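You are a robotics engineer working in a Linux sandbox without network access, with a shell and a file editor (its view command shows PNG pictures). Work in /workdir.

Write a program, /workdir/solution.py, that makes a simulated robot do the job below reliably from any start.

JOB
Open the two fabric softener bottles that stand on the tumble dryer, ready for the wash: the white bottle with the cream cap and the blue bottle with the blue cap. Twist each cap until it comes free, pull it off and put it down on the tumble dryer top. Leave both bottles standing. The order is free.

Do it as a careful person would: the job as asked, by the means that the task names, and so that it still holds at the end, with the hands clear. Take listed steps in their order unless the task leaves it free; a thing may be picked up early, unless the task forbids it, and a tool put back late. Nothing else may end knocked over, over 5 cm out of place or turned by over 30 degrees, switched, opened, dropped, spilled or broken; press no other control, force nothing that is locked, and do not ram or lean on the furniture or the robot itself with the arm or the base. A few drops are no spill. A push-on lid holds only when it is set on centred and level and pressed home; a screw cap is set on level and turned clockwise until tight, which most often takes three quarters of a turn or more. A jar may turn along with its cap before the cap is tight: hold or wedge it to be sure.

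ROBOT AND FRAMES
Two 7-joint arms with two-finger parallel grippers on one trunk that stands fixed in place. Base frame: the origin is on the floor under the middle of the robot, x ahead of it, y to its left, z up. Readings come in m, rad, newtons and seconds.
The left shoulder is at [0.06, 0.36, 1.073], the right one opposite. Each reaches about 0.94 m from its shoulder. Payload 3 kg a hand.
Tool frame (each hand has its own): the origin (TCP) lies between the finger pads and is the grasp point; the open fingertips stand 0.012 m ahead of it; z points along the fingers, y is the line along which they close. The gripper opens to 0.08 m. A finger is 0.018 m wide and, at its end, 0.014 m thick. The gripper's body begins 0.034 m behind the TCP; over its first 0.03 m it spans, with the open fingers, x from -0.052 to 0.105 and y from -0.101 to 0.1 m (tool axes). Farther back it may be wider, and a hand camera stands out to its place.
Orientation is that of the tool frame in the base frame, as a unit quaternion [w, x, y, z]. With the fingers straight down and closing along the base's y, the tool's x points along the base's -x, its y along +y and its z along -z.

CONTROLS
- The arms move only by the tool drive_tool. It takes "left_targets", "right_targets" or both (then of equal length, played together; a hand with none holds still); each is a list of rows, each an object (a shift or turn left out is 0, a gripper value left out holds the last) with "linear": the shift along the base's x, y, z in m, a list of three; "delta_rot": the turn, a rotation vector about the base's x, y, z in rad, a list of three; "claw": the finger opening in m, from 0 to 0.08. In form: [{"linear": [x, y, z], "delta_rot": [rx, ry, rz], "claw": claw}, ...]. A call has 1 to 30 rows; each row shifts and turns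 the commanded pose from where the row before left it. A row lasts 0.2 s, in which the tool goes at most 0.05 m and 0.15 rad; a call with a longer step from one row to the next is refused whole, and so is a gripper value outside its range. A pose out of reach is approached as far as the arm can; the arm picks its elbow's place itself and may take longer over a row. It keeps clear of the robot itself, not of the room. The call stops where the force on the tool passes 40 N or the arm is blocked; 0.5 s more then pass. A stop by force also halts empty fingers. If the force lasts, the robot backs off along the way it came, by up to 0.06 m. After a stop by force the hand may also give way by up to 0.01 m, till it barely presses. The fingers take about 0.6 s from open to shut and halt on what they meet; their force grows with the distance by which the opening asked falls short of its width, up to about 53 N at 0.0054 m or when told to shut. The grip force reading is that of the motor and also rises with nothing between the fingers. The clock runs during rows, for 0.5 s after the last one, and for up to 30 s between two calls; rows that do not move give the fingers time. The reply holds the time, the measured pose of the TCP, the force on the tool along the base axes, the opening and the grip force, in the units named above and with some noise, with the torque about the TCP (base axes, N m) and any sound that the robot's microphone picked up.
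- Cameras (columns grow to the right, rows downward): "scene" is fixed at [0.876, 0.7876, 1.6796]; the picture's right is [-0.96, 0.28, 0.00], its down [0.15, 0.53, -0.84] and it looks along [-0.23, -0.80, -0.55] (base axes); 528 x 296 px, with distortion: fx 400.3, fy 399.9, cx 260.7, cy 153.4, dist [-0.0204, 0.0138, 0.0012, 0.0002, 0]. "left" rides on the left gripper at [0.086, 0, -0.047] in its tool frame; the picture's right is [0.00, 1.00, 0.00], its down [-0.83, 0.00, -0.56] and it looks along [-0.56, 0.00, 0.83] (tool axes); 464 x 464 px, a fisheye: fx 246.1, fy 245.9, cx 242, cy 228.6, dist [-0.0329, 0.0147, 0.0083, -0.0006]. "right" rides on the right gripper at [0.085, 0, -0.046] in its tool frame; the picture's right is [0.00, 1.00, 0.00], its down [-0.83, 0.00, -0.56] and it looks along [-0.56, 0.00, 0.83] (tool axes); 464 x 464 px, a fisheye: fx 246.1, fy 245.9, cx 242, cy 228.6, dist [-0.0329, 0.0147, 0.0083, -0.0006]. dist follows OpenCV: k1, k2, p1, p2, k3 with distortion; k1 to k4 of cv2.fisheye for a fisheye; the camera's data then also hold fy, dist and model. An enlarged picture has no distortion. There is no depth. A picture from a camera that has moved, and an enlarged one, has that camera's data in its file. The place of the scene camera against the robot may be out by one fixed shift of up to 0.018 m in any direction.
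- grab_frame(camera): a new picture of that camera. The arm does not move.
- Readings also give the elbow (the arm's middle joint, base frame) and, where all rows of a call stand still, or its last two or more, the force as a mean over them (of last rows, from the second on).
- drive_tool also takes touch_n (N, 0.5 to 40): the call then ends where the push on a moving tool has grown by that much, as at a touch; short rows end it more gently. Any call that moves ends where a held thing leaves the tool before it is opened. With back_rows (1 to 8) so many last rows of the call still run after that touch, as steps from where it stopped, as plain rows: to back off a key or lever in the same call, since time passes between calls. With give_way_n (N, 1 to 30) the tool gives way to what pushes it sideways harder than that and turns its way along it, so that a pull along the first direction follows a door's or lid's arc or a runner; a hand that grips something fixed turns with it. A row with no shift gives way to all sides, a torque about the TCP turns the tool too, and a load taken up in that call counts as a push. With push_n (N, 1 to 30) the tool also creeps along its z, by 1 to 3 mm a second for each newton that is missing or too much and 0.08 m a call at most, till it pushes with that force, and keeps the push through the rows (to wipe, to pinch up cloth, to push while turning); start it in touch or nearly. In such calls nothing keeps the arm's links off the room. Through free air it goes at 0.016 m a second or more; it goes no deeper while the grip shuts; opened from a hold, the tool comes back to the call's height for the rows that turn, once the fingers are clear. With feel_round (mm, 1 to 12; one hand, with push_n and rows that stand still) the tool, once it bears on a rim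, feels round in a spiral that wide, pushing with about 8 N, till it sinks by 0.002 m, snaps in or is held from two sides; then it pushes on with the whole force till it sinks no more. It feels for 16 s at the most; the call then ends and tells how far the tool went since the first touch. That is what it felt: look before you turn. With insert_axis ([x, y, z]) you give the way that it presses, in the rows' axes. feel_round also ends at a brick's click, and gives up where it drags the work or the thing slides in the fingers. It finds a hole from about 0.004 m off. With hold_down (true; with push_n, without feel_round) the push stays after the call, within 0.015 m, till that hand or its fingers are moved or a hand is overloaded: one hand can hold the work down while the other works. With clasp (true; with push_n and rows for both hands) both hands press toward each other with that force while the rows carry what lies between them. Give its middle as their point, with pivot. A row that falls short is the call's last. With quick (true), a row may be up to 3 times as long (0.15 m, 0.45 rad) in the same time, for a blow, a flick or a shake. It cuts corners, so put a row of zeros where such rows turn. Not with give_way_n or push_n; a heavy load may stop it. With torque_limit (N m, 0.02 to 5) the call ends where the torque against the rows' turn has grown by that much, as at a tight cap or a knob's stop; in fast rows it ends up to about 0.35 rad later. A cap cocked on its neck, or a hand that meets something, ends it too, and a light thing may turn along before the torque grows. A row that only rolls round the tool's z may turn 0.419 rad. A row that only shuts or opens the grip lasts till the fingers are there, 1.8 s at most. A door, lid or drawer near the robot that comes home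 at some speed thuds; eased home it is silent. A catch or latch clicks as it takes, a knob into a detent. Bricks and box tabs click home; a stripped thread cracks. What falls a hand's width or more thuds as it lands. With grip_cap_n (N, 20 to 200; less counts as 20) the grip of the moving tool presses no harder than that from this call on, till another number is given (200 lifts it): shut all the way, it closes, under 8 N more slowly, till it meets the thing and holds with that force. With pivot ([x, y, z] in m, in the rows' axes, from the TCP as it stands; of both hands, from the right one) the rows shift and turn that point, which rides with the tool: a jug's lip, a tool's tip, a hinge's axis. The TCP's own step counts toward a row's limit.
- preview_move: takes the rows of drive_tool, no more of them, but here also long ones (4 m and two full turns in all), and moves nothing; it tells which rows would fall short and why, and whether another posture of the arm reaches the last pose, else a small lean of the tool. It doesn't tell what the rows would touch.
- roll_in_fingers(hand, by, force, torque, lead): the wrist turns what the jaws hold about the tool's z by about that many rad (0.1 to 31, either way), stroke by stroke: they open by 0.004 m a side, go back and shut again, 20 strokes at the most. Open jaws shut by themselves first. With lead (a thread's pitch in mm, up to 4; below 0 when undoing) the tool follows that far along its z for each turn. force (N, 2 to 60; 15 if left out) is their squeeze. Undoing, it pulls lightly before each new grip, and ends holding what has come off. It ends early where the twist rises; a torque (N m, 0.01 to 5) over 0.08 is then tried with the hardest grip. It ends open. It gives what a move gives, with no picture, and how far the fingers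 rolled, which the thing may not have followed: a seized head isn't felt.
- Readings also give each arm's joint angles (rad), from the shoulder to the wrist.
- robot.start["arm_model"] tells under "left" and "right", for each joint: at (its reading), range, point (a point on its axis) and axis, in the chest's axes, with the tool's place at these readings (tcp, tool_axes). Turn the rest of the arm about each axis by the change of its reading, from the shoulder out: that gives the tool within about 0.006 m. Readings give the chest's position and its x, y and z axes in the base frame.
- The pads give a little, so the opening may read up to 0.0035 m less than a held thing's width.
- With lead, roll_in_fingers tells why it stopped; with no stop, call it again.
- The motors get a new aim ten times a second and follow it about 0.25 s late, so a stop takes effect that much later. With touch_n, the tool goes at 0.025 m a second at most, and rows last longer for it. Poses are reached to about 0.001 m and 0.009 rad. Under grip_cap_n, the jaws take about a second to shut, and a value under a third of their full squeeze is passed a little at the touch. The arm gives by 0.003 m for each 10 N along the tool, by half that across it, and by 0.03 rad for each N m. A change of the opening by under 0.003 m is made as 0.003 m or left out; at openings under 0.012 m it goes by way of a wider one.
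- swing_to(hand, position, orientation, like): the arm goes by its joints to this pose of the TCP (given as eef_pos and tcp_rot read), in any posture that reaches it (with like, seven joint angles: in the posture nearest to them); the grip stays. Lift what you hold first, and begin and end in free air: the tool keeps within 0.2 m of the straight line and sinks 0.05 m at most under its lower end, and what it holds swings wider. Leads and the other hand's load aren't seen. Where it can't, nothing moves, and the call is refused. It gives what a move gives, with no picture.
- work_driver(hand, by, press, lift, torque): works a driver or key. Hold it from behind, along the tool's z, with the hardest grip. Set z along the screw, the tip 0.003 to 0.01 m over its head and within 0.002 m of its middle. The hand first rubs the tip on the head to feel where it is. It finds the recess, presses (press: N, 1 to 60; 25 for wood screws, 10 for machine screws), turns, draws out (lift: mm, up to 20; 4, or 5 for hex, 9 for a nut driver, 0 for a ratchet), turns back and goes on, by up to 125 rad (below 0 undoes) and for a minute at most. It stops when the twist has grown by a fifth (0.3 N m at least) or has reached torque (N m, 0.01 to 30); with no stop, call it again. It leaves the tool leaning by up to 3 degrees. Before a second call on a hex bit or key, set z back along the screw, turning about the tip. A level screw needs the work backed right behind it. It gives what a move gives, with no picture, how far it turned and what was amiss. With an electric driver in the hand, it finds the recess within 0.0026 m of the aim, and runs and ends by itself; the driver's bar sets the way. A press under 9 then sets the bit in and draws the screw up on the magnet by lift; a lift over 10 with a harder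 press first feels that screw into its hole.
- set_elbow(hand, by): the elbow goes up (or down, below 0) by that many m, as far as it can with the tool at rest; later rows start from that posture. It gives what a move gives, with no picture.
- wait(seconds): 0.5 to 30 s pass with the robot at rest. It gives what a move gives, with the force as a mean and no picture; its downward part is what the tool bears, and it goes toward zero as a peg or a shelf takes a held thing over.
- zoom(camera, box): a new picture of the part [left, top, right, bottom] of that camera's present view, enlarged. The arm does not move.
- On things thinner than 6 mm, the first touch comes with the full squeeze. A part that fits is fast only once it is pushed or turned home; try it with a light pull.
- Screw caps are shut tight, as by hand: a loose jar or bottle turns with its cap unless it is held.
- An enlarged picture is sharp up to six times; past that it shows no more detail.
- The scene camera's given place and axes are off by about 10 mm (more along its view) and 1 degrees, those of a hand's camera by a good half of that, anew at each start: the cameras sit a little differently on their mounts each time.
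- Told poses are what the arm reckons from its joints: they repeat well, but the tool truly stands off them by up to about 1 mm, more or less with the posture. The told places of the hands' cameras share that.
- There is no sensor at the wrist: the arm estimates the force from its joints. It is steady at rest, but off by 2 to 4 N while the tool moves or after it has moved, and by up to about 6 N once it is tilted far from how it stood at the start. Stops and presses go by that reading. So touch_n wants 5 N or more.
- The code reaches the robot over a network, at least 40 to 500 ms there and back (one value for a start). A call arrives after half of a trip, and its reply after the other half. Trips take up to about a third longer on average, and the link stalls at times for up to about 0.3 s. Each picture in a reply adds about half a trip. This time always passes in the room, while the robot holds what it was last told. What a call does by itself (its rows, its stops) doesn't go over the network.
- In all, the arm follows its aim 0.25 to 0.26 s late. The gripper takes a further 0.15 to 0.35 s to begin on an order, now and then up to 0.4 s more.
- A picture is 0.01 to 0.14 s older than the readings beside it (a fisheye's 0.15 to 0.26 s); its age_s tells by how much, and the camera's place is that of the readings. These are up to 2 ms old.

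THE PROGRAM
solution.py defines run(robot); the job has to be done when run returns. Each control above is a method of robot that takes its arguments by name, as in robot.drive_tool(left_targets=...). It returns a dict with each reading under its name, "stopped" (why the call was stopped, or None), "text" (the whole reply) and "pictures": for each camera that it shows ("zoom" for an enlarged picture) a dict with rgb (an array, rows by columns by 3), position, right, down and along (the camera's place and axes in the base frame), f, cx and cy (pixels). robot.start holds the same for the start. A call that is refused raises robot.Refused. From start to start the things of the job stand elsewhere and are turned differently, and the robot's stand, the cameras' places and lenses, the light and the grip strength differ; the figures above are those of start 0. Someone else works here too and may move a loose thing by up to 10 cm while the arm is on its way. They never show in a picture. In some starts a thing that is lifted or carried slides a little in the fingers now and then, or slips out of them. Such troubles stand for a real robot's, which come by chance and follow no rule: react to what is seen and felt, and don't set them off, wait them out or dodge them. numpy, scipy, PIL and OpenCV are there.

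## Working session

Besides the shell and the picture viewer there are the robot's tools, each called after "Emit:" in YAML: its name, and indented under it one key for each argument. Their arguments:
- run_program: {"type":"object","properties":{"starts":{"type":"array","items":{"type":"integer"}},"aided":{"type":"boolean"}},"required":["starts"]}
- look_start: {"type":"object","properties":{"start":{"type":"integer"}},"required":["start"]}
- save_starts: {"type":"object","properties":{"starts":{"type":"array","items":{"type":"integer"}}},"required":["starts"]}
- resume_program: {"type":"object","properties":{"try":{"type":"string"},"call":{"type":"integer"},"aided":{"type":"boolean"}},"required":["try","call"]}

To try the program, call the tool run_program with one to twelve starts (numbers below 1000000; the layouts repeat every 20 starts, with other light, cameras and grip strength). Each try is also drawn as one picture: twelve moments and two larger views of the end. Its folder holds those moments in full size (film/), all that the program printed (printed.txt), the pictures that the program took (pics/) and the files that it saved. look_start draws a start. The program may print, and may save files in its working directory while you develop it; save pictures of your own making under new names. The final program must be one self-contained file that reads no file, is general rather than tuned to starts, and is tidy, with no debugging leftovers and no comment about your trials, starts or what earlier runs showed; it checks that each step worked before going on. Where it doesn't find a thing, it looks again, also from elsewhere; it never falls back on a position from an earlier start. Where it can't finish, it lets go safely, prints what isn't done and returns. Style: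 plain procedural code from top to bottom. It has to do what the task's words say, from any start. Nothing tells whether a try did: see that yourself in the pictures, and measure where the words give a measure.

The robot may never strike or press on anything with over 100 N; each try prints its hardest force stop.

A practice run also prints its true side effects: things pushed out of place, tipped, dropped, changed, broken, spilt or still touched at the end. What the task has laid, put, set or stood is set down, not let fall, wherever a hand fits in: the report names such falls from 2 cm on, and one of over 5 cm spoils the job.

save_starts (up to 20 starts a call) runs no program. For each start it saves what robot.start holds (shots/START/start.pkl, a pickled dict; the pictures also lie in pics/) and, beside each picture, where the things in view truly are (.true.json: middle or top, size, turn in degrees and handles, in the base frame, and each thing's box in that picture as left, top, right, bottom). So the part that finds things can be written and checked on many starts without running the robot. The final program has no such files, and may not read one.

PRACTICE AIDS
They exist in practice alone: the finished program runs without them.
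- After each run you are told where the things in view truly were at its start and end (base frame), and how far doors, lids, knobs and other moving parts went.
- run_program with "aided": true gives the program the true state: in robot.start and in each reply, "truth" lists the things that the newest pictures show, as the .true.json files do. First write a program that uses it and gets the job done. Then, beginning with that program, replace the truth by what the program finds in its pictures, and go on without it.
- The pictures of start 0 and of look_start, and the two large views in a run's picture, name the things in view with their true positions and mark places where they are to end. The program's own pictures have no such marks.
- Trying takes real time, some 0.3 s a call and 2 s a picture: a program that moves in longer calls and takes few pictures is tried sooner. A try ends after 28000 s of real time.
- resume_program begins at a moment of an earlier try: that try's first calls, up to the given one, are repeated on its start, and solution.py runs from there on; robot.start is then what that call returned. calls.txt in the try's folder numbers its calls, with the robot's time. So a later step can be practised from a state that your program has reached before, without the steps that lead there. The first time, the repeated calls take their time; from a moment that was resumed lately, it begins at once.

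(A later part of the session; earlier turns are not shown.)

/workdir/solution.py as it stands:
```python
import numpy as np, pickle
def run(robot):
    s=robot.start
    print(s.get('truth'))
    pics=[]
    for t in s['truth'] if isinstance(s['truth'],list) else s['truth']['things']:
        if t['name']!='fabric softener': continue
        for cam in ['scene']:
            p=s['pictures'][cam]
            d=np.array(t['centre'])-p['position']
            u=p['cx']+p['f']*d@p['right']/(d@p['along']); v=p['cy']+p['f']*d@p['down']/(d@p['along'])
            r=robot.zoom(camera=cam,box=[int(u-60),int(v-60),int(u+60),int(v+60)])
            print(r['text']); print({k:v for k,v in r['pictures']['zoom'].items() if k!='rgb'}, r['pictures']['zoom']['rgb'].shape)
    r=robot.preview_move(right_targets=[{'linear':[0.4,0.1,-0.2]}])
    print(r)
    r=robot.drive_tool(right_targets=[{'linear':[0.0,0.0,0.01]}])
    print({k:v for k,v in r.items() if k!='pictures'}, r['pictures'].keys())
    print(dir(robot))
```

View /workdir/t.png

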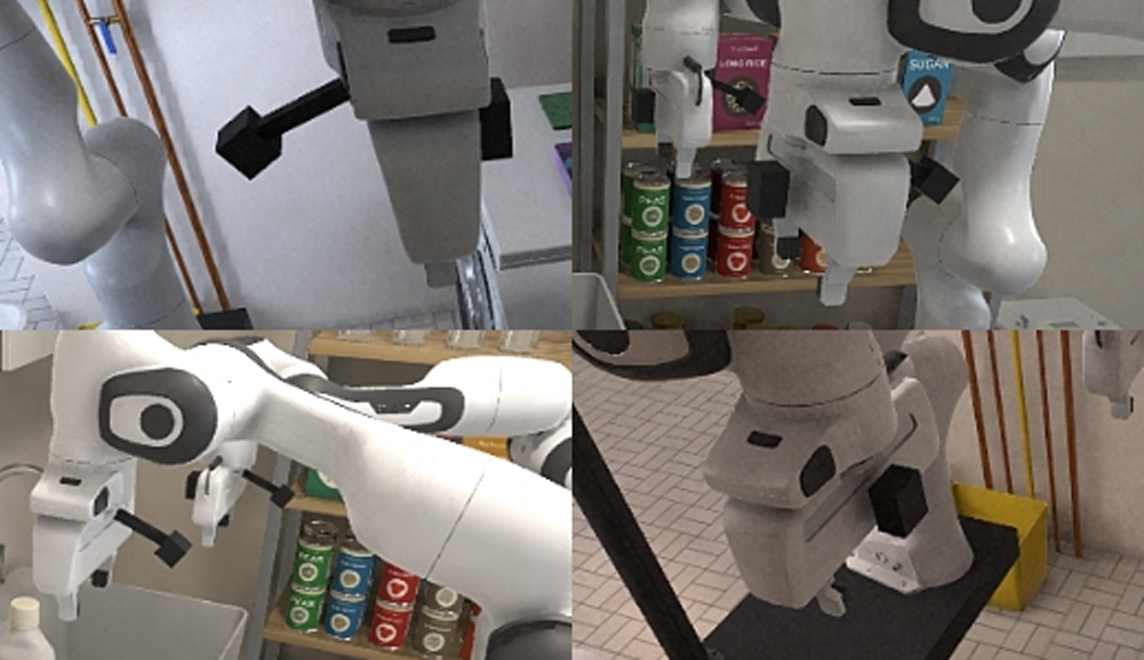

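```bash
cd /workdir; cat > devlib.py <<'E'
import numpy as np, pickle, cv2
from scipy.spatial.transform import Rotation as Rot
np.set_printoptions(precision=4,suppress=True,linewidth=200)
S={}
def upd(r):
    if 'left_eef_pos' in r: S['r']=r
    if 'truth' in r: S['truth']=r['truth']
    return r
def pose(h):
    r=S['r']; q=r[h+'_tcp_rot']
    return np.array(r[h+'_eef_pos']),Rot.from_quat([q[1],q[2],q[3],q[0]]).as_matrix()
def tool(az,pitch,flip=False):
    az=np.radians(az);pitch=np.radians(pitch)
    z=np.array([np.cos(az)*np.cos(pitch),np.sin(az)*np.cos(pitch),-np.sin(pitch)])
    y=np.array([-np.sin(az),np.cos(az),0.])
    if flip: y=-y
    return np.column_stack([np.cross(y,z),y,z])
def show(tag,r,h):
    print(tag,'t',r['time_s'],'stop',r['stopped'],'p',r[h+'_eef_pos'],'F',r[h+'_force'],'T',r[h+'_ft_torque'],'w',r[h+'_grip_width'],r[h+'_gripper_force'],'q',r[h+'_joint angles'],
      {k:v for k,v in r.items() if not k.startswith(('left','right','chest','time','text','pict','truth','stopped'))})
def move(robot,h,p,R=None,claw=None,step=0.04,tag='move',**kw):
    p0,R0=pose(h)
    if R is None: R=R0
    d=np.array(p)-p0; w=Rot.from_matrix(R@R0.T).as_rotvec()
    n=max(1,int(np.ceil(max(np.linalg.norm(d)/step,np.linalg.norm(w)/0.14))))
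    row={'linear':(d/n).tolist(),'delta_rot':(w/n).tolist()}
    if claw is not None: row['claw']=claw
    while n>0:
        k=min(n,30); n-=k
        r=upd(robot.drive_tool(**{h+'_targets':[row]*k},**kw))
        if r['stopped']: break
    show(tag,r,h); return r
def grip(robot,h,w,**kw):
    r=upd(robot.drive_tool(**{h+'_targets':[{'claw':w}]},**kw)); show('grip',r,h); return r
def swing(robot,h,p,R,like=None):
    q=Rot.from_matrix(R).as_quat()
    kw={} if like is None else {'like':[float(x) for x in like]}
    r=upd(robot.swing_to(hand=h,position=[float(x) for x in p],orientation=[q[3],q[0],q[1],q[2]],**kw)); show('swing',r,h); return r
def tr(robot,cam='scene'):
    r=upd(robot.grab_frame(camera=cam))
    for t in r.get('truth',[]):
        if t['name'] in('lid','fabric softener'): print('   ',t['name'],t['centre'],t['yaw'],t['tilt'])
    return r
E
cat > body.py <<'E'
def run(robot):
    upd(robot.start)
    c=np.array([0.696,-0.061,0.98])
    for h,az in [('left',-43),('right',47)]:
        p0,R0=pose(h)
        R=tool(az,34)
        a=np.array([np.cos(np.radians(az)),np.sin(np.radians(az)),0])
        cam=c-0.33*a+[0,0,0.03]
        p=cam-R@[0.086,0,-0.047]
        move(robot,h,[p[0],p[1],1.25],tool(az,60))
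        move(robot,h,p,R)
        r=robot.grab_frame(camera=h)
        r=robot.zoom(camera=h,box=[122,108,362,348])
        for b in ([180,130,300,250],[180,230,300,350]): robot.zoom(camera=h,box=b)
        move(robot,h,[p[0],p[1],1.25],tool(az,60))
        move(robot,h,p0,R0)
    h='right'
    move(robot,h,[0.696+0.085,-0.061,1.30],tool(0,90))
    robot.grab_frame(camera=h)
    move(robot,h,[0.696,-0.061,1.20],tool(0,90))
    robot.grab_frame(camera=h)
    move(robot,h,[0.696,-0.061,1.10],tool(0,90))
    robot.grab_frame(camera=h)
    grip(robot,h,0.0)
    tr(robot)
    show('wait',upd(robot.wait(seconds=1)),h)
    move(robot,h,[0.696,-0.061,1.11],tool(0,90))
    show('wait',upd(robot.wait(seconds=1)),h)
    tr(robot)
    move(robot,h,[0.66,-0.13,1.11],tool(0,90),step=0.02)
    tr(robot)
    move(robot,h,[0.66,-0.13,1.10],tool(0,90),step=0.005)
    show('wait',upd(robot.wait(seconds=1)),h)
    move(robot,h,[0.66,-0.13,1.10],tool(50,90))
    tr(robot)
    grip(robot,h,0.08)
    move(robot,h,[0.66,-0.13,1.25],tool(50,90))
    tr(robot)
E
cat devlib.py body.py > solution.py
```

```text
(no output)
```

Emit:
run_program:
  starts: [0]
  aided: true

```text
start 0: the program ran to its end; ended at 38 s after 37 calls; force stops 1, the hardest at 43 N; side effects: fabric softener was pushed out of place; picture: runs/003_start0/film.png
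truly, at the start (base frame, m): fabric softener middle [0.696, -0.061, 0.981], turned -43.0 degrees; tumble dryer top top [0.855, 0.05, 0.85], turned -90.0 degrees; fabric softener middle [0.876, 0.043, 0.981], turned -132.0 degrees; lid middle [0.696, -0.061, 1.098], turned -43.0 degrees
truly, at the end (base frame, m): fabric softener middle [0.668, -0.126, 0.981], turned -16.0 degrees; tumble dryer top top [0.855, 0.05, 0.85], turned -90.0 degrees; fabric softener middle [0.876, 0.043, 0.981], turned -132.0 degrees; lid middle [0.668, -0.126, 1.099], turned -15.0 degrees; lid middle [0.876, 0.043, 1.098], turned -132.0 degrees; soap jar pump middle [0.981, -0.11, 0.995], slid to -0.0 (shut 0.0, open 0.013); rolled socks middle [1.04, 0.0, 1.38], turned 0.0 degrees; rolled socks middle [0.72, 0.07, 0.88], turned 0.0 degrees
truly, parts that move: tumble dryer program dial turns from 0 (shut) to 315 (open) degrees: -0 at the start, -0 to -0 on the way, -0 at the end; tumble dryer water tank slides from 0 (shut) to 200 (open) mm: 0 at the start, 0 to 0 on the way, 0 at the end; tumble dryer power button slides from 0 (shut) to 2 (open) mm: -0 at the start, -0 to -0 on the way, -0 at the end; tumble dryer start button slides from 0 (shut) to 2 (open) mm: -0 at the start, -0 to -0 on the way, -0 at the end; soap jar pump slides from 0 (shut) to 13 (open) mm: -0 at the start, -0 to -0 on the way, -0 at the end
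.099] -43.0 0
    lid [0.876, 0.043, 1.098] -132.0 0
wait t 26.1 stop None p [0.6959, -0.0608, 1.0999] F [1.8, 1.6, -0.4] T [-0.13, 0.14, -0.07] w 0.0496 52.8 q [0.265, 0.504, 0.237, 1.299, -0.117, 1.354, 0.497] {}
move t 27.1 stop None p [0.6962, -0.0614, 1.1101] F [-0.8, 0.1, -9.7] T [-0.05, -0.16, -0.17] w 0.0496 53.2 q [0.267, 0.504, 0.237, 1.274, -0.115, 1.379, 0.496] {}
wait t 28.6 stop None p [0.6963, -0.0614, 1.1101] F [-0.7, 0.0, -9.7] T [-0.04, -0.16, -0.17] w 0.0496 52.7 q [0.267, 0.504, 0.237, 1.274, -0.115, 1.379, 0.496] {}
    fabric softener [0.696, -0.062, 0.992] -44.0 0
    fabric softener [0.876, 0.043, 0.981] -132.0 0
    lid [0.696, -0.062, 1.109] -44.0 0
    lid [0.876, 0.043, 1.098] -132.0 0
move t 30.3 stop None p [0.6602, -0.1289, 1.1135] F [0.6, 2.4, 5.8] T [-0.23, 0.06, 0.08] w 0.0483 45.3 q [0.173, 0.269, 0.222, 1.614, -0.063, 1.255, 0.412] {}
    fabric softener [0.668, -0.128, 0.982] -49.0 1
    fabric softener [0.876, 0.043, 0.981] -132.0 0
    lid [0.667, -0.129, 1.099] -49.0 1
    lid [0.876, 0.043, 1.098] -132.0 0
move t 31.5 stop None p [0.6603, -0.1283, 1.1136] F [0.2, 3.3, 26.6] T [-0.32, 0.23, -0.03] w 0.048 52.4 q [0.175, 0.271, 0.222, 1.613, -0.065, 1.253, 0.412] {}
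wait t 33.1 stop None p [0.6602, -0.1284, 1.1135] F [-0.8, 4.0, 23.8] T [-0.07, -0.15, -0.03] w 0.048 52.2 q [0.175, 0.271, 0.222, 1.614, -0.066, 1.251, 0.414] {}
move t 34.9 stop stopped in row 7 (right hand): the force on the tool passed its limit at 43 N (the readings are from after the stop); the commanded pose is now the measured one p [0.6629, -0.1303, 1.113] F [-0.1, 1.2, 2.5] T [-0.28, -0.18, 0.06] w 0.048 52.7 q [0.117, 0.274, 0.283, 1.614, -0.082, 1.244, -0.23] {'stops so far': '1, the hardest at 43 N'}
    fabric softener [0.669, -0.126, 0.981] -12.0 0
    fabric softener [0.876, 0.043, 0.981] -132.0 0
    lid [0.669, -0.126, 1.098] -12.0 0
    lid [0.876, 0.043, 1.098] -132.0 0
grip t 36.2 stop None p [0.6625, -0.13, 1.1117] F [-0.2, 0.7, 0.6] T [-0.17, -0.14, 0.07] w 0.08 0.0 q [0.117, 0.274, 0.283, 1.618, -0.082, 1.243, -0.229] {'stops so far': '1, the hardest at 43 N'}
move t 37.5 stop None p [0.6596, -0.13, 1.2508] F [0.2, 0.1, -1.1] T [-0.18, -0.08, -0.03] w 0.08 0.2 q [0.131, 0.326, 0.309, 1.185, -0.096, 1.641, -0.456] {'stops so far': '1, the hardest at 43 N'}
    fabric softener [0.668, -0.126, 0.981] -16.0 0
    fabric softener [0.876, 0.043, 0.981] -132.0 0
    lid [0.668, -0.126, 1.099] -15.0 0
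    lid [0.876, 0.043, 1.098] -132.0 0
```

```bash
cd /workdir; head -22 runs/003_start0/printed.txt | cut -c1-260; ls runs/003_start0/pics | grep png; python3 -c "
import cv2,glob,numpy as np
f=sorted(glob.glob('runs/003_start0/pics/*.png'))
f=[x for x in f if 'scene' not in x and '000' not in x.split('/')[-1]]
ims=[cv2.imread(x) for x in f]; print([i.shape for i in ims])
sel=[ims[i] for i in (0,1,4,5,8,9,10)]+[ims[2]]
cv2.imwrite('t.png',np.vstack([np.hstack(sel[:4]),np.hstack(sel[4:])]))"
```

```text
move t 1.9 stop None p [0.5184, 0.1045, 1.2502] F [-0.2, -0.7, 1.9] T [0.2, -0.12, 0.17] w 0.08 0.2 q [0.433, -0.393, 0.037, 2.196, 0.204, 0.841, -0.38] {}
move t 4.4 stop None p [0.5181, 0.104, 1.055] F [0.0, -3.7, 2.6] T [0.38, -0.06, 0.51] w 0.08 0.0 q [1.967, -0.663, -1.251, 2.655, 0.822, -0.508, -1.271] {}
move t 7.5 stop None p [0.5182, 0.1058, 1.2505] F [-0.3, -2.1, 0.2] T [0.2, 0.0, 0.23] w 0.08 0.1 q [0.358, -0.4, 0.099, 2.199, 0.243, 0.843, -0.412] {}
move t 9.6 stop None p [0.4525, 0.1758, 1.2969] F [-1.3, -0.8, 1.0] T [0.08, -0.24, -0.1] w 0.08 0.0 q [0.161, -0.363, 0.213, 1.861, 0.079, 1.641, 0.374] {}
move t 11.7 stop None p [0.5306, -0.239, 1.2501] F [1.0, -0.2, -0.3] T [0.1, 0.0, 0.04] w 0.08 0.0 q [0.34, -0.483, -0.148, 2.244, 0.278, 0.96, -0.737] {}
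move t 13.4 stop None p [0.5292, -0.2385, 1.0558] F [3.4, -0.4, 0.4] T [0.13, 0.12, 0.21] w 0.08 0.1 q [1.199, -0.553, -0.888, 2.637, 1.443, 0.094, -2.032] {}
move t 15.5 stop None p [0.5309, -0.2385, 1.2492] F [1.8, 1.3, 0.3] T [-0.1, 0.13, -0.06] w 0.08 0.0 q [0.342, -0.478, -0.15, 2.241, 0.281, 0.965, -0.733] {}
move t 17.5 stop None p [0.432, -0.2202, 1.3363] F [0.2, 0.5, 0.5] T [-0.02, -0.03, -0.09] w 0.08 0.1 q [0.134, -0.429, 0.162, 1.817, 0.061, 1.747, 0.293] {}
move t 19.7 stop None p [0.6648, -0.1141, 1.3115] F [0.3, -0.3, 0.3] T [-0.04, -0.19, -0.07] w 0.08 0.1 q [0.307, 0.654, 0.232, 0.463, -0.155, 2.032, 0.421] {}
move t 21.2 stop None p [0.6951, -0.0608, 1.1996] F [1.4, 0.3, 0.2] T [0.09, 0.15, -0.07] w 0.08 0.1 q [0.298, 0.569, 0.243, 0.939, -0.129, 1.649, 0.492] {}
move t 22.5 stop None p [0.6957, -0.0612, 1.1004] F [0.9, 0.2, 0.0] T [-0.05, 0.07, -0.1] w 0.08 0.2 q [0.264, 0.503, 0.237, 1.3, -0.115, 1.353, 0.497] {}
grip t 24.4 stop None p [0.6959, -0.0608, 1.0999] F [1.8, 1.5, -0.5] T [-0.13, 0.14, -0.07] w 0.0496 53.2 q [0.265, 0.504, 0.237, 1.299, -0.117, 1.354, 0.497] {}
    fabric softener [0.696, -0.061, 0.982] -43.0 0
    fabric softener [0.876, 0.043, 0.981] -132.0 0
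    lid [0.696, -0.061, 1.099] -43.0 0
    lid [0.876, 0.043, 1.098] -132.0 0
wait t 26.1 stop None p [0.6959, -0.0608, 1.0999] F [1.8, 1.6, -0.4] T [-0.13, 0.14, -0.07] w 0.0496 52.8 q [0.265, 0.504, 0.237, 1.299, -0.117, 1.354, 0.497] {}
move t 27.1 stop None p [0.6962, -0.0614, 1.1101] F [-0.8, 0.1, -9.7] T [-0.05, -0.16, -0.17] w 0.0496 53.2 q [0.267, 0.504, 0.237, 1.274, -0.115, 1.379, 0.496] {}
wait t 28.6 stop None p [0.6963, -0.0614, 1.1101] F [-0.7, 0.0, -9.7] T [-0.04, -0.16, -0.17] w 0.0496 52.7 q [0.267, 0.504, 0.237, 1.274, -0.115, 1.379, 0.496] {}
    fabric softener [0.696, -0.062, 0.992] -44.0 0
    fabric softener [0.876, 0.043, 0.981] -132.0 0
    lid [0.696, -0.062, 1.109] -44.0 0
000_left.png
000_right.png
000_scene.png
003_left.png
004_zoom.png
005_zoom.png
006_zoom.png
013_right.png
014_zoom.png
015_zoom.png
016_zoom.png
021_right.png
023_right.png
025_right.png
027_scene.png
031_scene.png
033_scene.png
037_scene.png
040_scene.png
[(464, 464, 3), (464, 464, 3), (464, 464, 3), (464, 464, 3), (464, 464, 3), (464, 464, 3), (464, 464, 3), (464, 464, 3), (464, 464, 3), (464, 464, 3), (464, 464, 3)]
```

View /workdir/t.png

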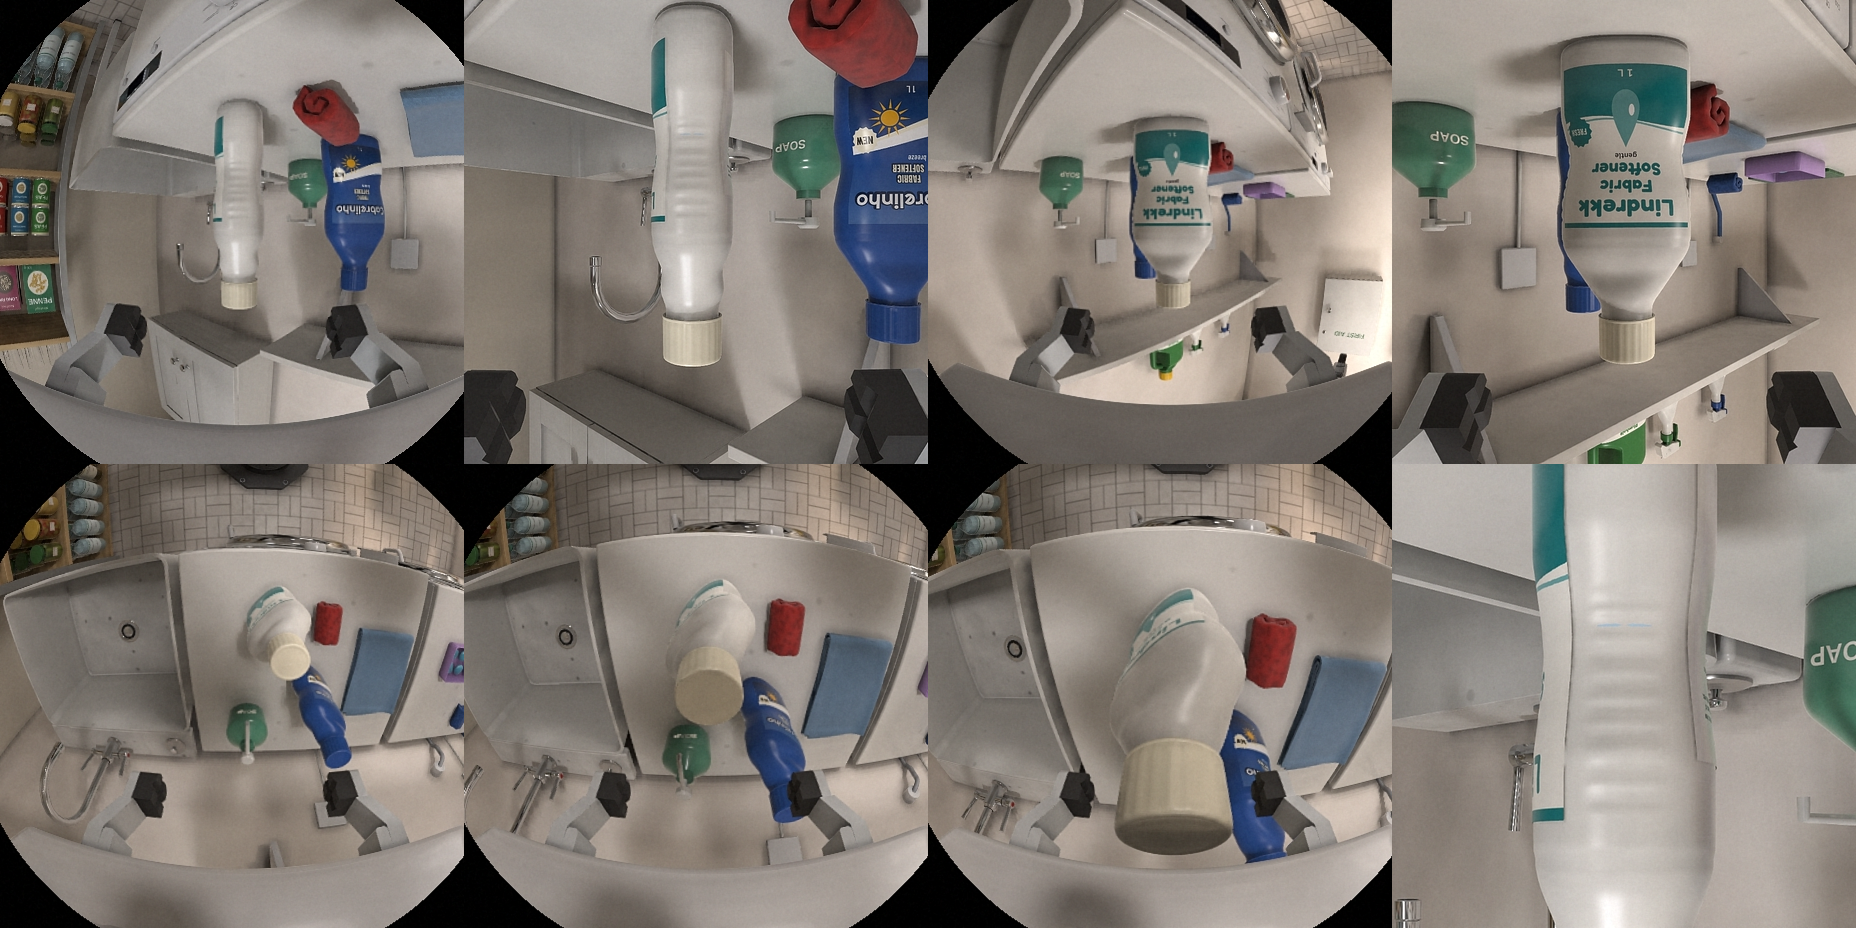

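```bash
cd /workdir; cat > vis.py <<'E'
import numpy as np, cv2, json
def load(f):
    p=json.load(open(f[:-4]+'.json'))
    for k in ('position','right','down','along'): p[k]=np.array(p[k])
    p['rgb']=cv2.imread(f)[:,:,::-1].copy(); return p
def project(p,X):
    d=np.asarray(X,float)-p['position']
    x,y,z=d@p['right'],d@p['down'],d@p['along']
    k=p.get('dist'); m=p.get('model')
    if m=='fisheye':
        r=np.hypot(x,y)+1e-12; t=np.arctan2(r,z); t2=t*t
        s=t*(1+t2*(k[0]+t2*(k[1]+t2*(k[2]+t2*k[3]))))/r
        a,b=x*s,y*s
    else:
        a,b=x/z,y/z
        if k is not None:
            r2=a*a+b*b; g=1+r2*(k[0]+r2*(k[1]+r2*k[4]))
            a,b=a*g+2*k[2]*a*b+k[3]*(r2+2*a*a),b*g+k[2]*(r2+2*b*b)+2*k[3]*a*b
    return np.stack([p['cx']+p['f']*a,p['cy']+p.get('fy',p['f'])*b],-1)
def sample(p,X):
    uv=project(p,X).astype(np.float32)
    return cv2.remap(p['rgb'],uv[...,0],uv[...,1],cv2.INTER_LINEAR)
E
python3 -c "
from vis import *
out=[]
for f,az in [('004_zoom',-43),('014_zoom',47)]:
    p=load('runs/003_start0/pics/'+f+'.png')
    u=np.array([np.sin(np.radians(az)),-np.cos(np.radians(az)),0])
    s,z=np.meshgrid(np.arange(-0.08,0.08,0.0003),np.arange(1.13,0.83,-0.0003))
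    X=np.array([0.696,-0.061,0])+s[...,None]*u+z[...,None]*np.array([0,0,1])
    im=sample(p,X)[:,:,::-1].copy()
    for zz in np.arange(0.85,1.125,0.02):
        v=int((1.13-zz)/0.0003); cv2.line(im,(0,v),(533,v),(0,0,255),1); cv2.putText(im,'%.2f'%(zz-0.85),(0,v-2),0,0.5,(0,0,255))
    for ss in np.arange(-0.06,0.061,0.02):
        v=int((ss+0.08)/0.0003); cv2.line(im,(v,0),(v,999),(0,0,255),1)
    out.append(im)
cv2.imwrite('t.png',np.hstack(out))
"
```

```text
(no output)
```

View /workdir/t.png

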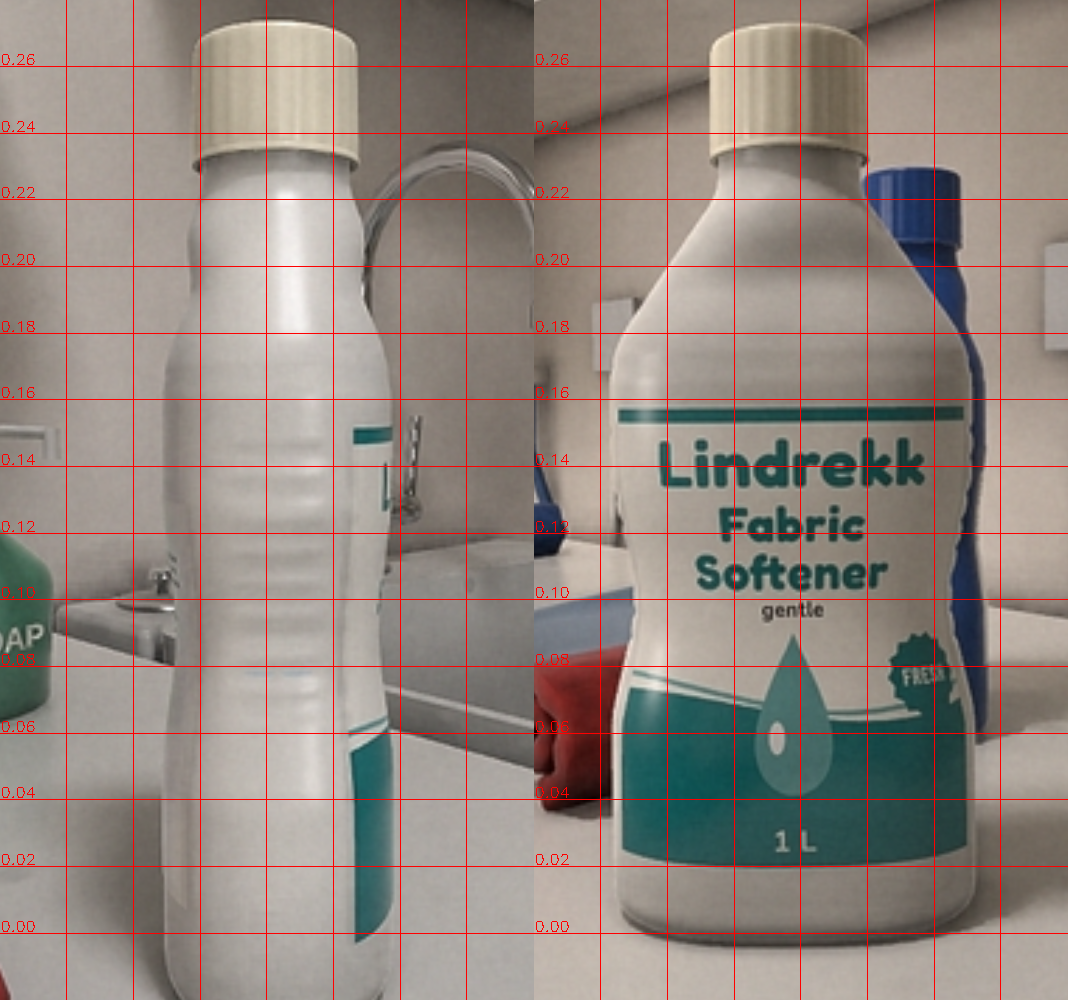

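```bash
cd /workdir; cat > body.py <<'E'
def run(robot):
    upd(robot.start)
    c=np.array([0.696,-0.061,0.955])
    R=tool(-43,0,True)
    swing(robot,'left',c-0.13*R[:,2]+[0,0,0.1],R,like=[-0.42,0.98,1.06,1.88,2.72,0.69,-0.52])
    move(robot,'left',c-0.13*R[:,2],R)
    robot.grab_frame(camera='left')
    move(robot,'left',c-0.026*R[:,2],R,touch_n=6)
    robot.grab_frame(camera='left')
    grip(robot,'left',0.0)
    tr(robot)
    h='right'
    move(robot,h,[0.696,-0.061,1.20],tool(-60,90))
    move(robot,h,[0.696,-0.061,1.098],tool(-60,90))
    grip(robot,h,0.0)
    tr(robot)
    az=-60
    for d in [3,3,3,3,3,5,10,20,30,45,45]:
        az+=d
        r=upd(robot.drive_tool(right_targets=[{'delta_rot':[0,0,np.radians(d)/max(1,d//5)]}]*max(1,d//5)+[{}]*2))
        show('turn %d'%az,r,h); print('      left',r['left_force'],r['left_ft_torque'])
        tr(robot)
E
cat devlib.py body.py > solution.py
```

```text
(no output)
```

Emit:
run_program:
  starts: [0]
  aided: true

```text
start 0: the program ran to its end; ended at 38 s after 33 calls; force stops 0; side effects: fabric softener is still touched; fabric softener/cap is still touched; picture: runs/004_start0/film.png
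truly, at the start (base frame, m): fabric softener middle [0.696, -0.061, 0.981], turned -43.0 degrees; tumble dryer top top [0.855, 0.05, 0.85], turned -90.0 degrees; fabric softener middle [0.876, 0.043, 0.981], turned -132.0 degrees; lid middle [0.696, -0.061, 1.098], turned -43.0 degrees
truly, at the end (base frame, m): fabric softener middle [0.696, -0.06, 0.981], turned -43.0 degrees; tumble dryer top top [0.855, 0.05, 0.85], turned -90.0 degrees; fabric softener middle [0.876, 0.043, 0.981], turned -132.0 degrees; lid middle [0.696, -0.06, 1.1], turned 126.0 degrees; rolled socks middle [0.72, 0.07, 0.88], turned 0.0 degrees; lid middle [0.876, 0.043, 1.098], turned -132.0 degrees; soap jar pump middle [0.981, -0.11, 0.995], slid to -0.0 (shut 0.0, open 0.013); soap jar middle [1.0, -0.11, 0.906], turned -90.0 degrees; hand towel middle [0.858, 0.241, 0.861], its own corners [[0.982, 0.156, 0.853], [0.985, 0.164, 0.859], [0.989, 0.172, 0.864], [0.971, 0.155, 0.868]], 26% lying open; rolled socks middle [1.04, 0.0, 1.38], turned 0.0 degrees
truly, parts that move: tumble dryer program dial turns from 0 (shut) to 315 (open) degrees: -0 at the start, -0 to -0 on the way, -0 at the end; tumble dryer water tank slides from 0 (shut) to 200 (open) mm: 0 at the start, 0 to 0 on the way, 0 at the end; soap jar pump slides from 0 (shut) to 13 (open) mm: -0 at the start, -0 to -0 on the way, -0 at the end; tumble dryer power button slides from 0 (shut) to 2 (open) mm: -0 at the start, -0 to -0 on the way, -0 at the end
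ener [0.697, -0.06, 0.981] -42.0 0
    fabric softener [0.876, 0.043, 0.981] -132.0 0
    lid [0.697, -0.06, 1.099] -30.0 0
    lid [0.876, 0.043, 1.098] -132.0 0
turn -40 t 26.8 stop None p [0.6966, -0.0595, 1.0969] F [-0.1, 1.4, 0.0] T [-0.06, -0.14, -0.41] w 0.0496 53.3 q [0.215, 0.517, 0.311, 1.3, -0.157, 1.347, 1.232] {}
      left [0.1, -5.0, 1.6] [0.18, -0.18, 1.44]
    fabric softener [0.697, -0.06, 0.981] -42.0 0
    fabric softener [0.876, 0.043, 0.981] -132.0 0
    lid [0.697, -0.06, 1.099] -25.0 0
    lid [0.876, 0.043, 1.098] -132.0 0
turn -30 t 28.2 stop None p [0.6963, -0.0596, 1.097] F [-1.9, -1.1, -0.4] T [0.15, -0.29, 0.0] w 0.0496 52.9 q [0.197, 0.518, 0.333, 1.302, -0.169, 1.349, 1.056] {}
      left [1.3, -3.3, 0.1] [0.05, -0.31, 1.01]
    fabric softener [0.697, -0.06, 0.982] -43.0 0
    fabric softener [0.876, 0.043, 0.981] -132.0 0
    lid [0.697, -0.06, 1.099] -14.0 0
    lid [0.876, 0.043, 1.098] -132.0 0
turn -10 t 30.1 stop None p [0.6961, -0.0598, 1.0972] F [-0.6, -0.1, 0.4] T [-0.07, -0.12, -0.08] w 0.0496 53.0 q [0.166, 0.522, 0.379, 1.304, -0.192, 1.349, 0.717] {}
      left [0.8, -3.8, 0.2] [0.05, -0.3, 1.01]
    fabric softener [0.697, -0.06, 0.981] -43.0 0
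    fabric softener [0.876, 0.043, 0.981] -132.0 0
    lid [0.697, -0.06, 1.099] 6.0 0
    lid [0.876, 0.043, 1.098] -132.0 0
turn 20 t 32.3 stop None p [0.6965, -0.0597, 1.0975] F [0.2, 1.2, 2.5] T [-0.13, -0.2, -0.18] w 0.0496 52.8 q [0.115, 0.532, 0.449, 1.304, -0.227, 1.353, 0.206] {}
      left [0.7, -4.1, 0.2] [0.05, -0.29, 0.99]
    fabric softener [0.697, -0.06, 0.981] -43.0 0
    fabric softener [0.876, 0.043, 0.981] -132.0 0
    lid [0.697, -0.06, 1.099] 36.0 0
    lid [0.876, 0.043, 1.098] -132.0 0
turn 65 t 35.2 stop None p [0.6963, -0.0599, 1.098] F [-0.5, -0.1, 3.5] T [-0.14, -0.14, 0.05] w 0.0496 52.4 q [0.016, 0.562, 0.595, 1.299, -0.307, 1.37, -0.534] {}
      left [0.1, -4.5, 0.2] [0.03, -0.27, 0.9]
    fabric softener [0.696, -0.06, 0.981] -43.0 0
    fabric softener [0.876, 0.043, 0.981] -132.0 0
    lid [0.696, -0.06, 1.1] 81.0 0
    lid [0.876, 0.043, 1.098] -132.0 0
turn 110 t 38.0 stop None p [0.6962, -0.06, 1.0985] F [-0.1, -0.6, 3.9] T [-0.19, -0.08, 0.01] w 0.0496 52.7 q [-0.052, 0.593, 0.7, 1.292, -0.372, 1.388, -1.29] {}
      left [0.2, -5.0, 0.2] [0.15, -0.23, 1.05]
    fabric softener [0.696, -0.06, 0.981] -43.0 0
    fabric softener [0.876, 0.043, 0.981] -132.0 0
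    lid [0.696, -0.06, 1.1] 126.0 0
    lid [0.876, 0.043, 1.098] -132.0 0
```

```bash
cd /workdir; d=$(ls -d runs/* | tail -1); echo $d; grep -v "0.876, 0.043" $d/printed.txt | cut -c1-250; tail -3 $d/calls.txt
```

```text
runs/004_start0
swing t 4.5 stop None p [0.6007, 0.0275, 1.0551] F [1.4, -6.1, 0.4] T [-0.06, -0.22, 0.87] w 0.08 0.2 q [-0.869, 0.609, 1.395, 2.274, 2.805, 0.707, -0.356] {}
move t 5.6 stop None p [0.6008, 0.0274, 0.9541] F [0.8, -5.3, 1.0] T [-0.07, -0.2, 0.94] w 0.08 0.0 q [-0.672, 0.785, 1.124, 2.274, 2.69, 0.866, -0.438] {}
move t 10.4 stop None p [0.6774, -0.0424, 0.9553] F [-1.0, -3.6, 1.6] T [0.13, -0.16, 0.77] w 0.08 0.1 q [-0.386, 0.934, 1.012, 1.888, 2.726, 0.716, -0.464] {}
grip t 12.3 stop None p [0.6772, -0.0426, 0.9556] F [-1.2, -4.4, 0.9] T [0.28, -0.33, 0.9] w 0.0566 52.8 q [-0.386, 0.932, 1.012, 1.89, 2.726, 0.719, -0.466] {}
    fabric softener [0.696, -0.061, 0.982] -43.0 0
    lid [0.697, -0.06, 1.099] -43.0 0
move t 15.5 stop None p [0.6955, -0.0618, 1.2014] F [1.1, 1.3, 0.7] T [-0.04, 0.1, 0.0] w 0.08 0.0 q [0.276, 0.569, 0.278, 0.939, -0.15, 1.651, 1.546] {}
move t 17.4 stop None p [0.6965, -0.0593, 1.0968] F [0.4, -0.8, 1.1] T [0.08, -0.06, -0.08] w 0.08 0.0 q [0.244, 0.51, 0.269, 1.304, -0.134, 1.346, 1.557] {}
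grip t 19.3 stop None p [0.6964, -0.0597, 1.0966] F [-0.1, -1.0, 0.8] T [0.1, -0.07, -0.13] w 0.0496 53.3 q [0.244, 0.508, 0.269, 1.306, -0.133, 1.344, 1.559] {}
    fabric softener [0.696, -0.061, 0.982] -43.0 0
    lid [0.696, -0.06, 1.099] -43.0 0
turn -57 t 20.5 stop None p [0.6967, -0.0597, 1.0966] F [0.3, 0.3, 0.8] T [0.07, -0.08, -0.83] w 0.0496 53.3 q [0.243, 0.51, 0.271, 1.306, -0.134, 1.344, 1.532] {}
      left [-1.8, -6.8, 1.5] [0.15, -0.17, 1.59]
    fabric softener [0.697, -0.06, 0.982] -42.0 0
    lid [0.697, -0.06, 1.099] -42.0 0
turn -54 t 21.8 stop None p [0.6969, -0.0594, 1.0966] F [2.1, 1.0, 0.1] T [0.05, 0.07, -0.98] w 0.0496 52.6 q [0.237, 0.511, 0.278, 1.304, -0.14, 1.344, 1.484] {}
      left [-2.0, -7.4, 1.5] [0.15, -0.18, 1.8]
    fabric softener [0.697, -0.06, 0.981] -42.0 0
    lid [0.697, -0.06, 1.099] -39.0 0
turn -51 t 23.0 stop None p [0.697, -0.0594, 1.0966] F [1.3, 1.0, -0.5] T [0.01, 0.0, -1.01] w 0.0496 52.8 q [0.234, 0.513, 0.284, 1.302, -0.143, 1.346, 1.435] {}
      left [-1.8, -7.3, 1.5] [0.16, -0.17, 1.8]
    fabric softener [0.697, -0.06, 0.981] -42.0 0
    lid [0.697, -0.06, 1.099] -36.0 0
turn -48 t 24.3 stop None p [0.6966, -0.0596, 1.0968] F [1.2, 1.3, -1.2] T [0.03, -0.15, -0.77] w 0.0496 53.2 q [0.229, 0.513, 0.29, 1.302, -0.148, 1.346, 1.381] {}
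      left [-1.3, -6.9, 1.5] [0.14, -0.15, 1.76]
    fabric softener [0.697, -0.06, 0.981] -42.0 0
    lid [0.697, -0.06, 1.099] -33.0 0
turn -45 t 25.5 stop None p [0.6966, -0.0595, 1.0968] F [1.7, 1.7, -0.6] T [-0.07, -0.07, -0.57] w 0.0496 53.2 q [0.223, 0.515, 0.298, 1.3, -0.152, 1.347, 1.326] {}
      left [-0.8, -6.0, 1.4] [0.16, -0.17, 1.65]
    fabric softener [0.697, -0.06, 0.981] -42.0 0
    lid [0.697, -0.06, 1.099] -30.0 0
turn -40 t 26.8 stop None p [0.6966, -0.0595, 1.0969] F [-0.1, 1.4, 0.0] T [-0.06, -0.14, -0.41] w 0.0496 53.3 q [0.215, 0.517, 0.311, 1.3, -0.157, 1.347, 1.232] {}
      left [0.1, -5.0, 1.6] [0.18, -0.18, 1.44]
    fabric softener [0.697, -0.06, 0.981] -42.0 0
    lid [0.697, -0.06, 1.099] -25.0 0
turn -30 t 28.2 stop None p [0.6963, -0.0596, 1.097] F [-1.9, -1.1, -0.4] T [0.15, -0.29, 0.0] w 0.0496 52.9 q [0.197, 0.518, 0.333, 1.302, -0.169, 1.349, 1.056] {}
      left [1.3, -3.3, 0.1] [0.05, -0.31, 1.01]
    fabric softener [0.697, -0.06, 0.982] -43.0 0
    lid [0.697, -0.06, 1.099] -14.0 0
turn -10 t 30.1 stop None p [0.6961, -0.0598, 1.0972] F [-0.6, -0.1, 0.4] T [-0.07, -0.12, -0.08] w 0.0496 53.0 q [0.166, 0.522, 0.379, 1.304, -0.192, 1.349, 0.717] {}
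      left [0.8, -3.8, 0.2] [0.05, -0.3, 1.01]
    fabric softener [0.697, -0.06, 0.981] -43.0 0
    lid [0.697, -0.06, 1.099] 6.0 0
turn 20 t 32.3 stop None p [0.6965, -0.0597, 1.0975] F [0.2, 1.2, 2.5] T [-0.13, -0.2, -0.18] w 0.0496 52.8 q [0.115, 0.532, 0.449, 1.304, -0.227, 1.353, 0.206] {}
      left [0.7, -4.1, 0.2] [0.05, -0.29, 0.99]
    fabric softener [0.697, -0.06, 0.981] -43.0 0
    lid [0.697, -0.06, 1.099] 36.0 0
turn 65 t 35.2 stop None p [0.6963, -0.0599, 1.098] F [-0.5, -0.1, 3.5] T [-0.14, -0.14, 0.05] w 0.0496 52.4 q [0.016, 0.562, 0.595, 1.299, -0.307, 1.37, -0.534] {}
      left [0.1, -4.5, 0.2] [0.03, -0.27, 0.9]
    fabric softener [0.696, -0.06, 0.981] -43.0 0
    lid [0.696, -0.06, 1.1] 81.0 0
turn 110 t 38.0 stop None p [0.6962, -0.06, 1.0985] F [-0.1, -0.6, 3.9] T [-0.19, -0.08, 0.01] w 0.0496 52.7 q [-0.052, 0.593, 0.7, 1.292, -0.372, 1.388, -1.29] {}
      left [0.2, -5.0, 0.2] [0.15, -0.23, 1.05]
    fabric softener [0.696, -0.06, 0.981] -43.0 0
    lid [0.696, -0.06, 1.1] 126.0 0
31 35.2 s grab_frame
32 38.0 s drive_tool
33 38.1 s grab_frame
```

```bash
cd /workdir; cat > body.py <<'E'
def run(robot):
    upd(robot.start); upd(robot.wait(seconds=0.5))
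    h='right'
    grip(robot,'left',0.08)
    for k in range(5):
        grip(robot,h,0.06)
        p,_=pose(h)
        move(robot,h,p,tool(20,90))
        grip(robot,h,0.0)
        move(robot,h,p+[0,0,0.0008],tool(110,90))
        tr(robot)
        show('wait',upd(robot.wait(seconds=0.5)),h)
        p,_=pose(h)
        r=move(robot,h,p+[0,0,0.005],tag='pull')
        tr(robot)
        if r['right_force'][2]>-5: break
        move(robot,h,p)
    for k in range(6):
        p,_=pose(h)
        r=move(robot,h,p+[0,0,0.006],tag='pull')
        tr(robot)
    robot.zoom(camera='scene',box=[195,120,255,180])
    robot.grab_frame(camera='right')
    robot.grab_frame(camera='left')
E
cat devlib.py body.py > solution.py
```

```text
(no output)
```

Emit:
resume_program:
  try: "004_start0"
  call: 32
  aided: true

```text
start 0: the program ran to its end; ended at 69 s after 34 calls; force stops 0; side effects: fabric softener is still touched; fabric softener/cap is still touched; picture: runs/005_start0/film.png
truly, at the start (base frame, m): fabric softener middle [0.696, -0.061, 0.981], turned -43.0 degrees; tumble dryer top top [0.855, 0.05, 0.85], turned -90.0 degrees; fabric softener middle [0.876, 0.043, 0.981], turned -132.0 degrees; lid middle [0.696, -0.061, 1.098], turned -43.0 degrees
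truly, at the end (base frame, m): fabric softener middle [0.696, -0.059, 0.981], turned -9.0 degrees; tumble dryer top top [0.855, 0.05, 0.85], turned -90.0 degrees; fabric softener middle [0.876, 0.043, 0.981], turned -132.0 degrees; lid middle [0.696, -0.06, 1.14], turned -54.0 degrees; rolled socks middle [0.72, 0.07, 0.88], turned 0.0 degrees; lid middle [0.876, 0.043, 1.098], turned -132.0 degrees; soap jar pump middle [0.981, -0.11, 0.995], slid to -0.0 (shut 0.0, open 0.013); soap jar middle [1.0, -0.11, 0.906], turned -90.0 degrees; hand towel middle [0.858, 0.241, 0.861], its own corners [[0.982, 0.156, 0.853], [0.985, 0.164, 0.859], [0.989, 0.172, 0.864], [0.971, 0.155, 0.868]], 26% lying open; rolled socks middle [1.04, 0.0, 1.38], turned 0.0 degrees
truly, parts that move: tumble dryer program dial turns from 0 (shut) to 315 (open) degrees: -0 at the start, -0 to -0 on the way, -0 at the end; tumble dryer water tank slides from 0 (shut) to 200 (open) mm: 0 at the start, 0 to 0 on the way, 0 at the end; soap jar pump slides from 0 (shut) to 13 (open) mm: -0 at the start, -0 to -0 on the way, -0 at the end
08] F [1.0, 0.2, 5.9] T [-0.06, -0.02, -0.13] w 0.0496 53.0 q [-0.04, 0.588, 0.686, 1.286, -0.361, 1.391, -1.299] {}
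pull t 63.5 stop None p [0.6962, -0.0595, 1.1021] F [1.5, 0.4, 0.0] T [-0.01, 0.02, -0.18] w 0.0496 52.9 q [-0.038, 0.592, 0.686, 1.276, -0.36, 1.4, -1.297] {}
    fabric softener [0.696, -0.059, 0.981] -9.0 0
    fabric softener [0.876, 0.043, 0.981] -132.0 0
    lid [0.696, -0.06, 1.103] -54.0 1
    lid [0.876, 0.043, 1.098] -132.0 0
pull t 64.3 stop None p [0.6962, -0.0594, 1.109] F [0.5, 0.2, -0.6] T [0.03, -0.05, -0.14] w 0.0496 52.9 q [-0.035, 0.59, 0.686, 1.26, -0.358, 1.415, -1.299] {}
    fabric softener [0.696, -0.059, 0.981] -9.0 0
    fabric softener [0.876, 0.043, 0.981] -132.0 0
    lid [0.696, -0.06, 1.11] -54.0 1
    lid [0.876, 0.043, 1.098] -132.0 0
pull t 65.2 stop None p [0.6955, -0.0593, 1.1148] F [0.6, 0.2, -1.1] T [0.01, -0.05, -0.11] w 0.0496 52.9 q [-0.031, 0.586, 0.686, 1.25, -0.356, 1.428, -1.299] {}
    fabric softener [0.696, -0.059, 0.981] -9.0 0
    fabric softener [0.876, 0.043, 0.981] -132.0 0
    lid [0.695, -0.06, 1.116] -54.0 1
    lid [0.876, 0.043, 1.098] -132.0 0
pull t 66.1 stop None p [0.6957, -0.0592, 1.1207] F [0.1, 0.3, -1.1] T [-0.03, -0.03, -0.08] w 0.0496 53.3 q [-0.028, 0.588, 0.686, 1.232, -0.354, 1.443, -1.3] {}
    fabric softener [0.696, -0.059, 0.981] -9.0 0
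    fabric softener [0.876, 0.043, 0.981] -132.0 0
    lid [0.696, -0.059, 1.122] -54.0 1
    lid [0.876, 0.043, 1.098] -132.0 0
pull t 66.9 stop None p [0.6955, -0.059, 1.1267] F [0.4, 0.3, 0.1] T [-0.04, -0.07, -0.04] w 0.0496 53.2 q [-0.023, 0.588, 0.684, 1.215, -0.354, 1.459, -1.302] {}
    fabric softener [0.696, -0.059, 0.981] -9.0 0
    fabric softener [0.876, 0.043, 0.981] -132.0 0
    lid [0.695, -0.059, 1.127] -54.0 1
    lid [0.876, 0.043, 1.098] -132.0 0
pull t 67.8 stop None p [0.6957, -0.0595, 1.133] F [0.6, -0.2, -1.0] T [0.01, -0.03, -0.13] w 0.0496 53.2 q [-0.017, 0.59, 0.684, 1.196, -0.354, 1.477, -1.304] {}
    fabric softener [0.696, -0.059, 0.981] -9.0 0
    fabric softener [0.876, 0.043, 0.981] -132.0 0
    lid [0.696, -0.06, 1.134] -54.0 1
    lid [0.876, 0.043, 1.098] -132.0 0
pull t 68.6 stop None p [0.6957, -0.0595, 1.1391] F [1.0, -0.2, -0.9] T [0.11, -0.05, -0.15] w 0.0496 53.1 q [-0.012, 0.59, 0.684, 1.176, -0.354, 1.492, -1.307] {}
    fabric softener [0.696, -0.059, 0.981] -9.0 0
    fabric softener [0.876, 0.043, 0.981] -132.0 0
    lid [0.696, -0.06, 1.14] -54.0 1
    lid [0.876, 0.043, 1.098] -132.0 0
```

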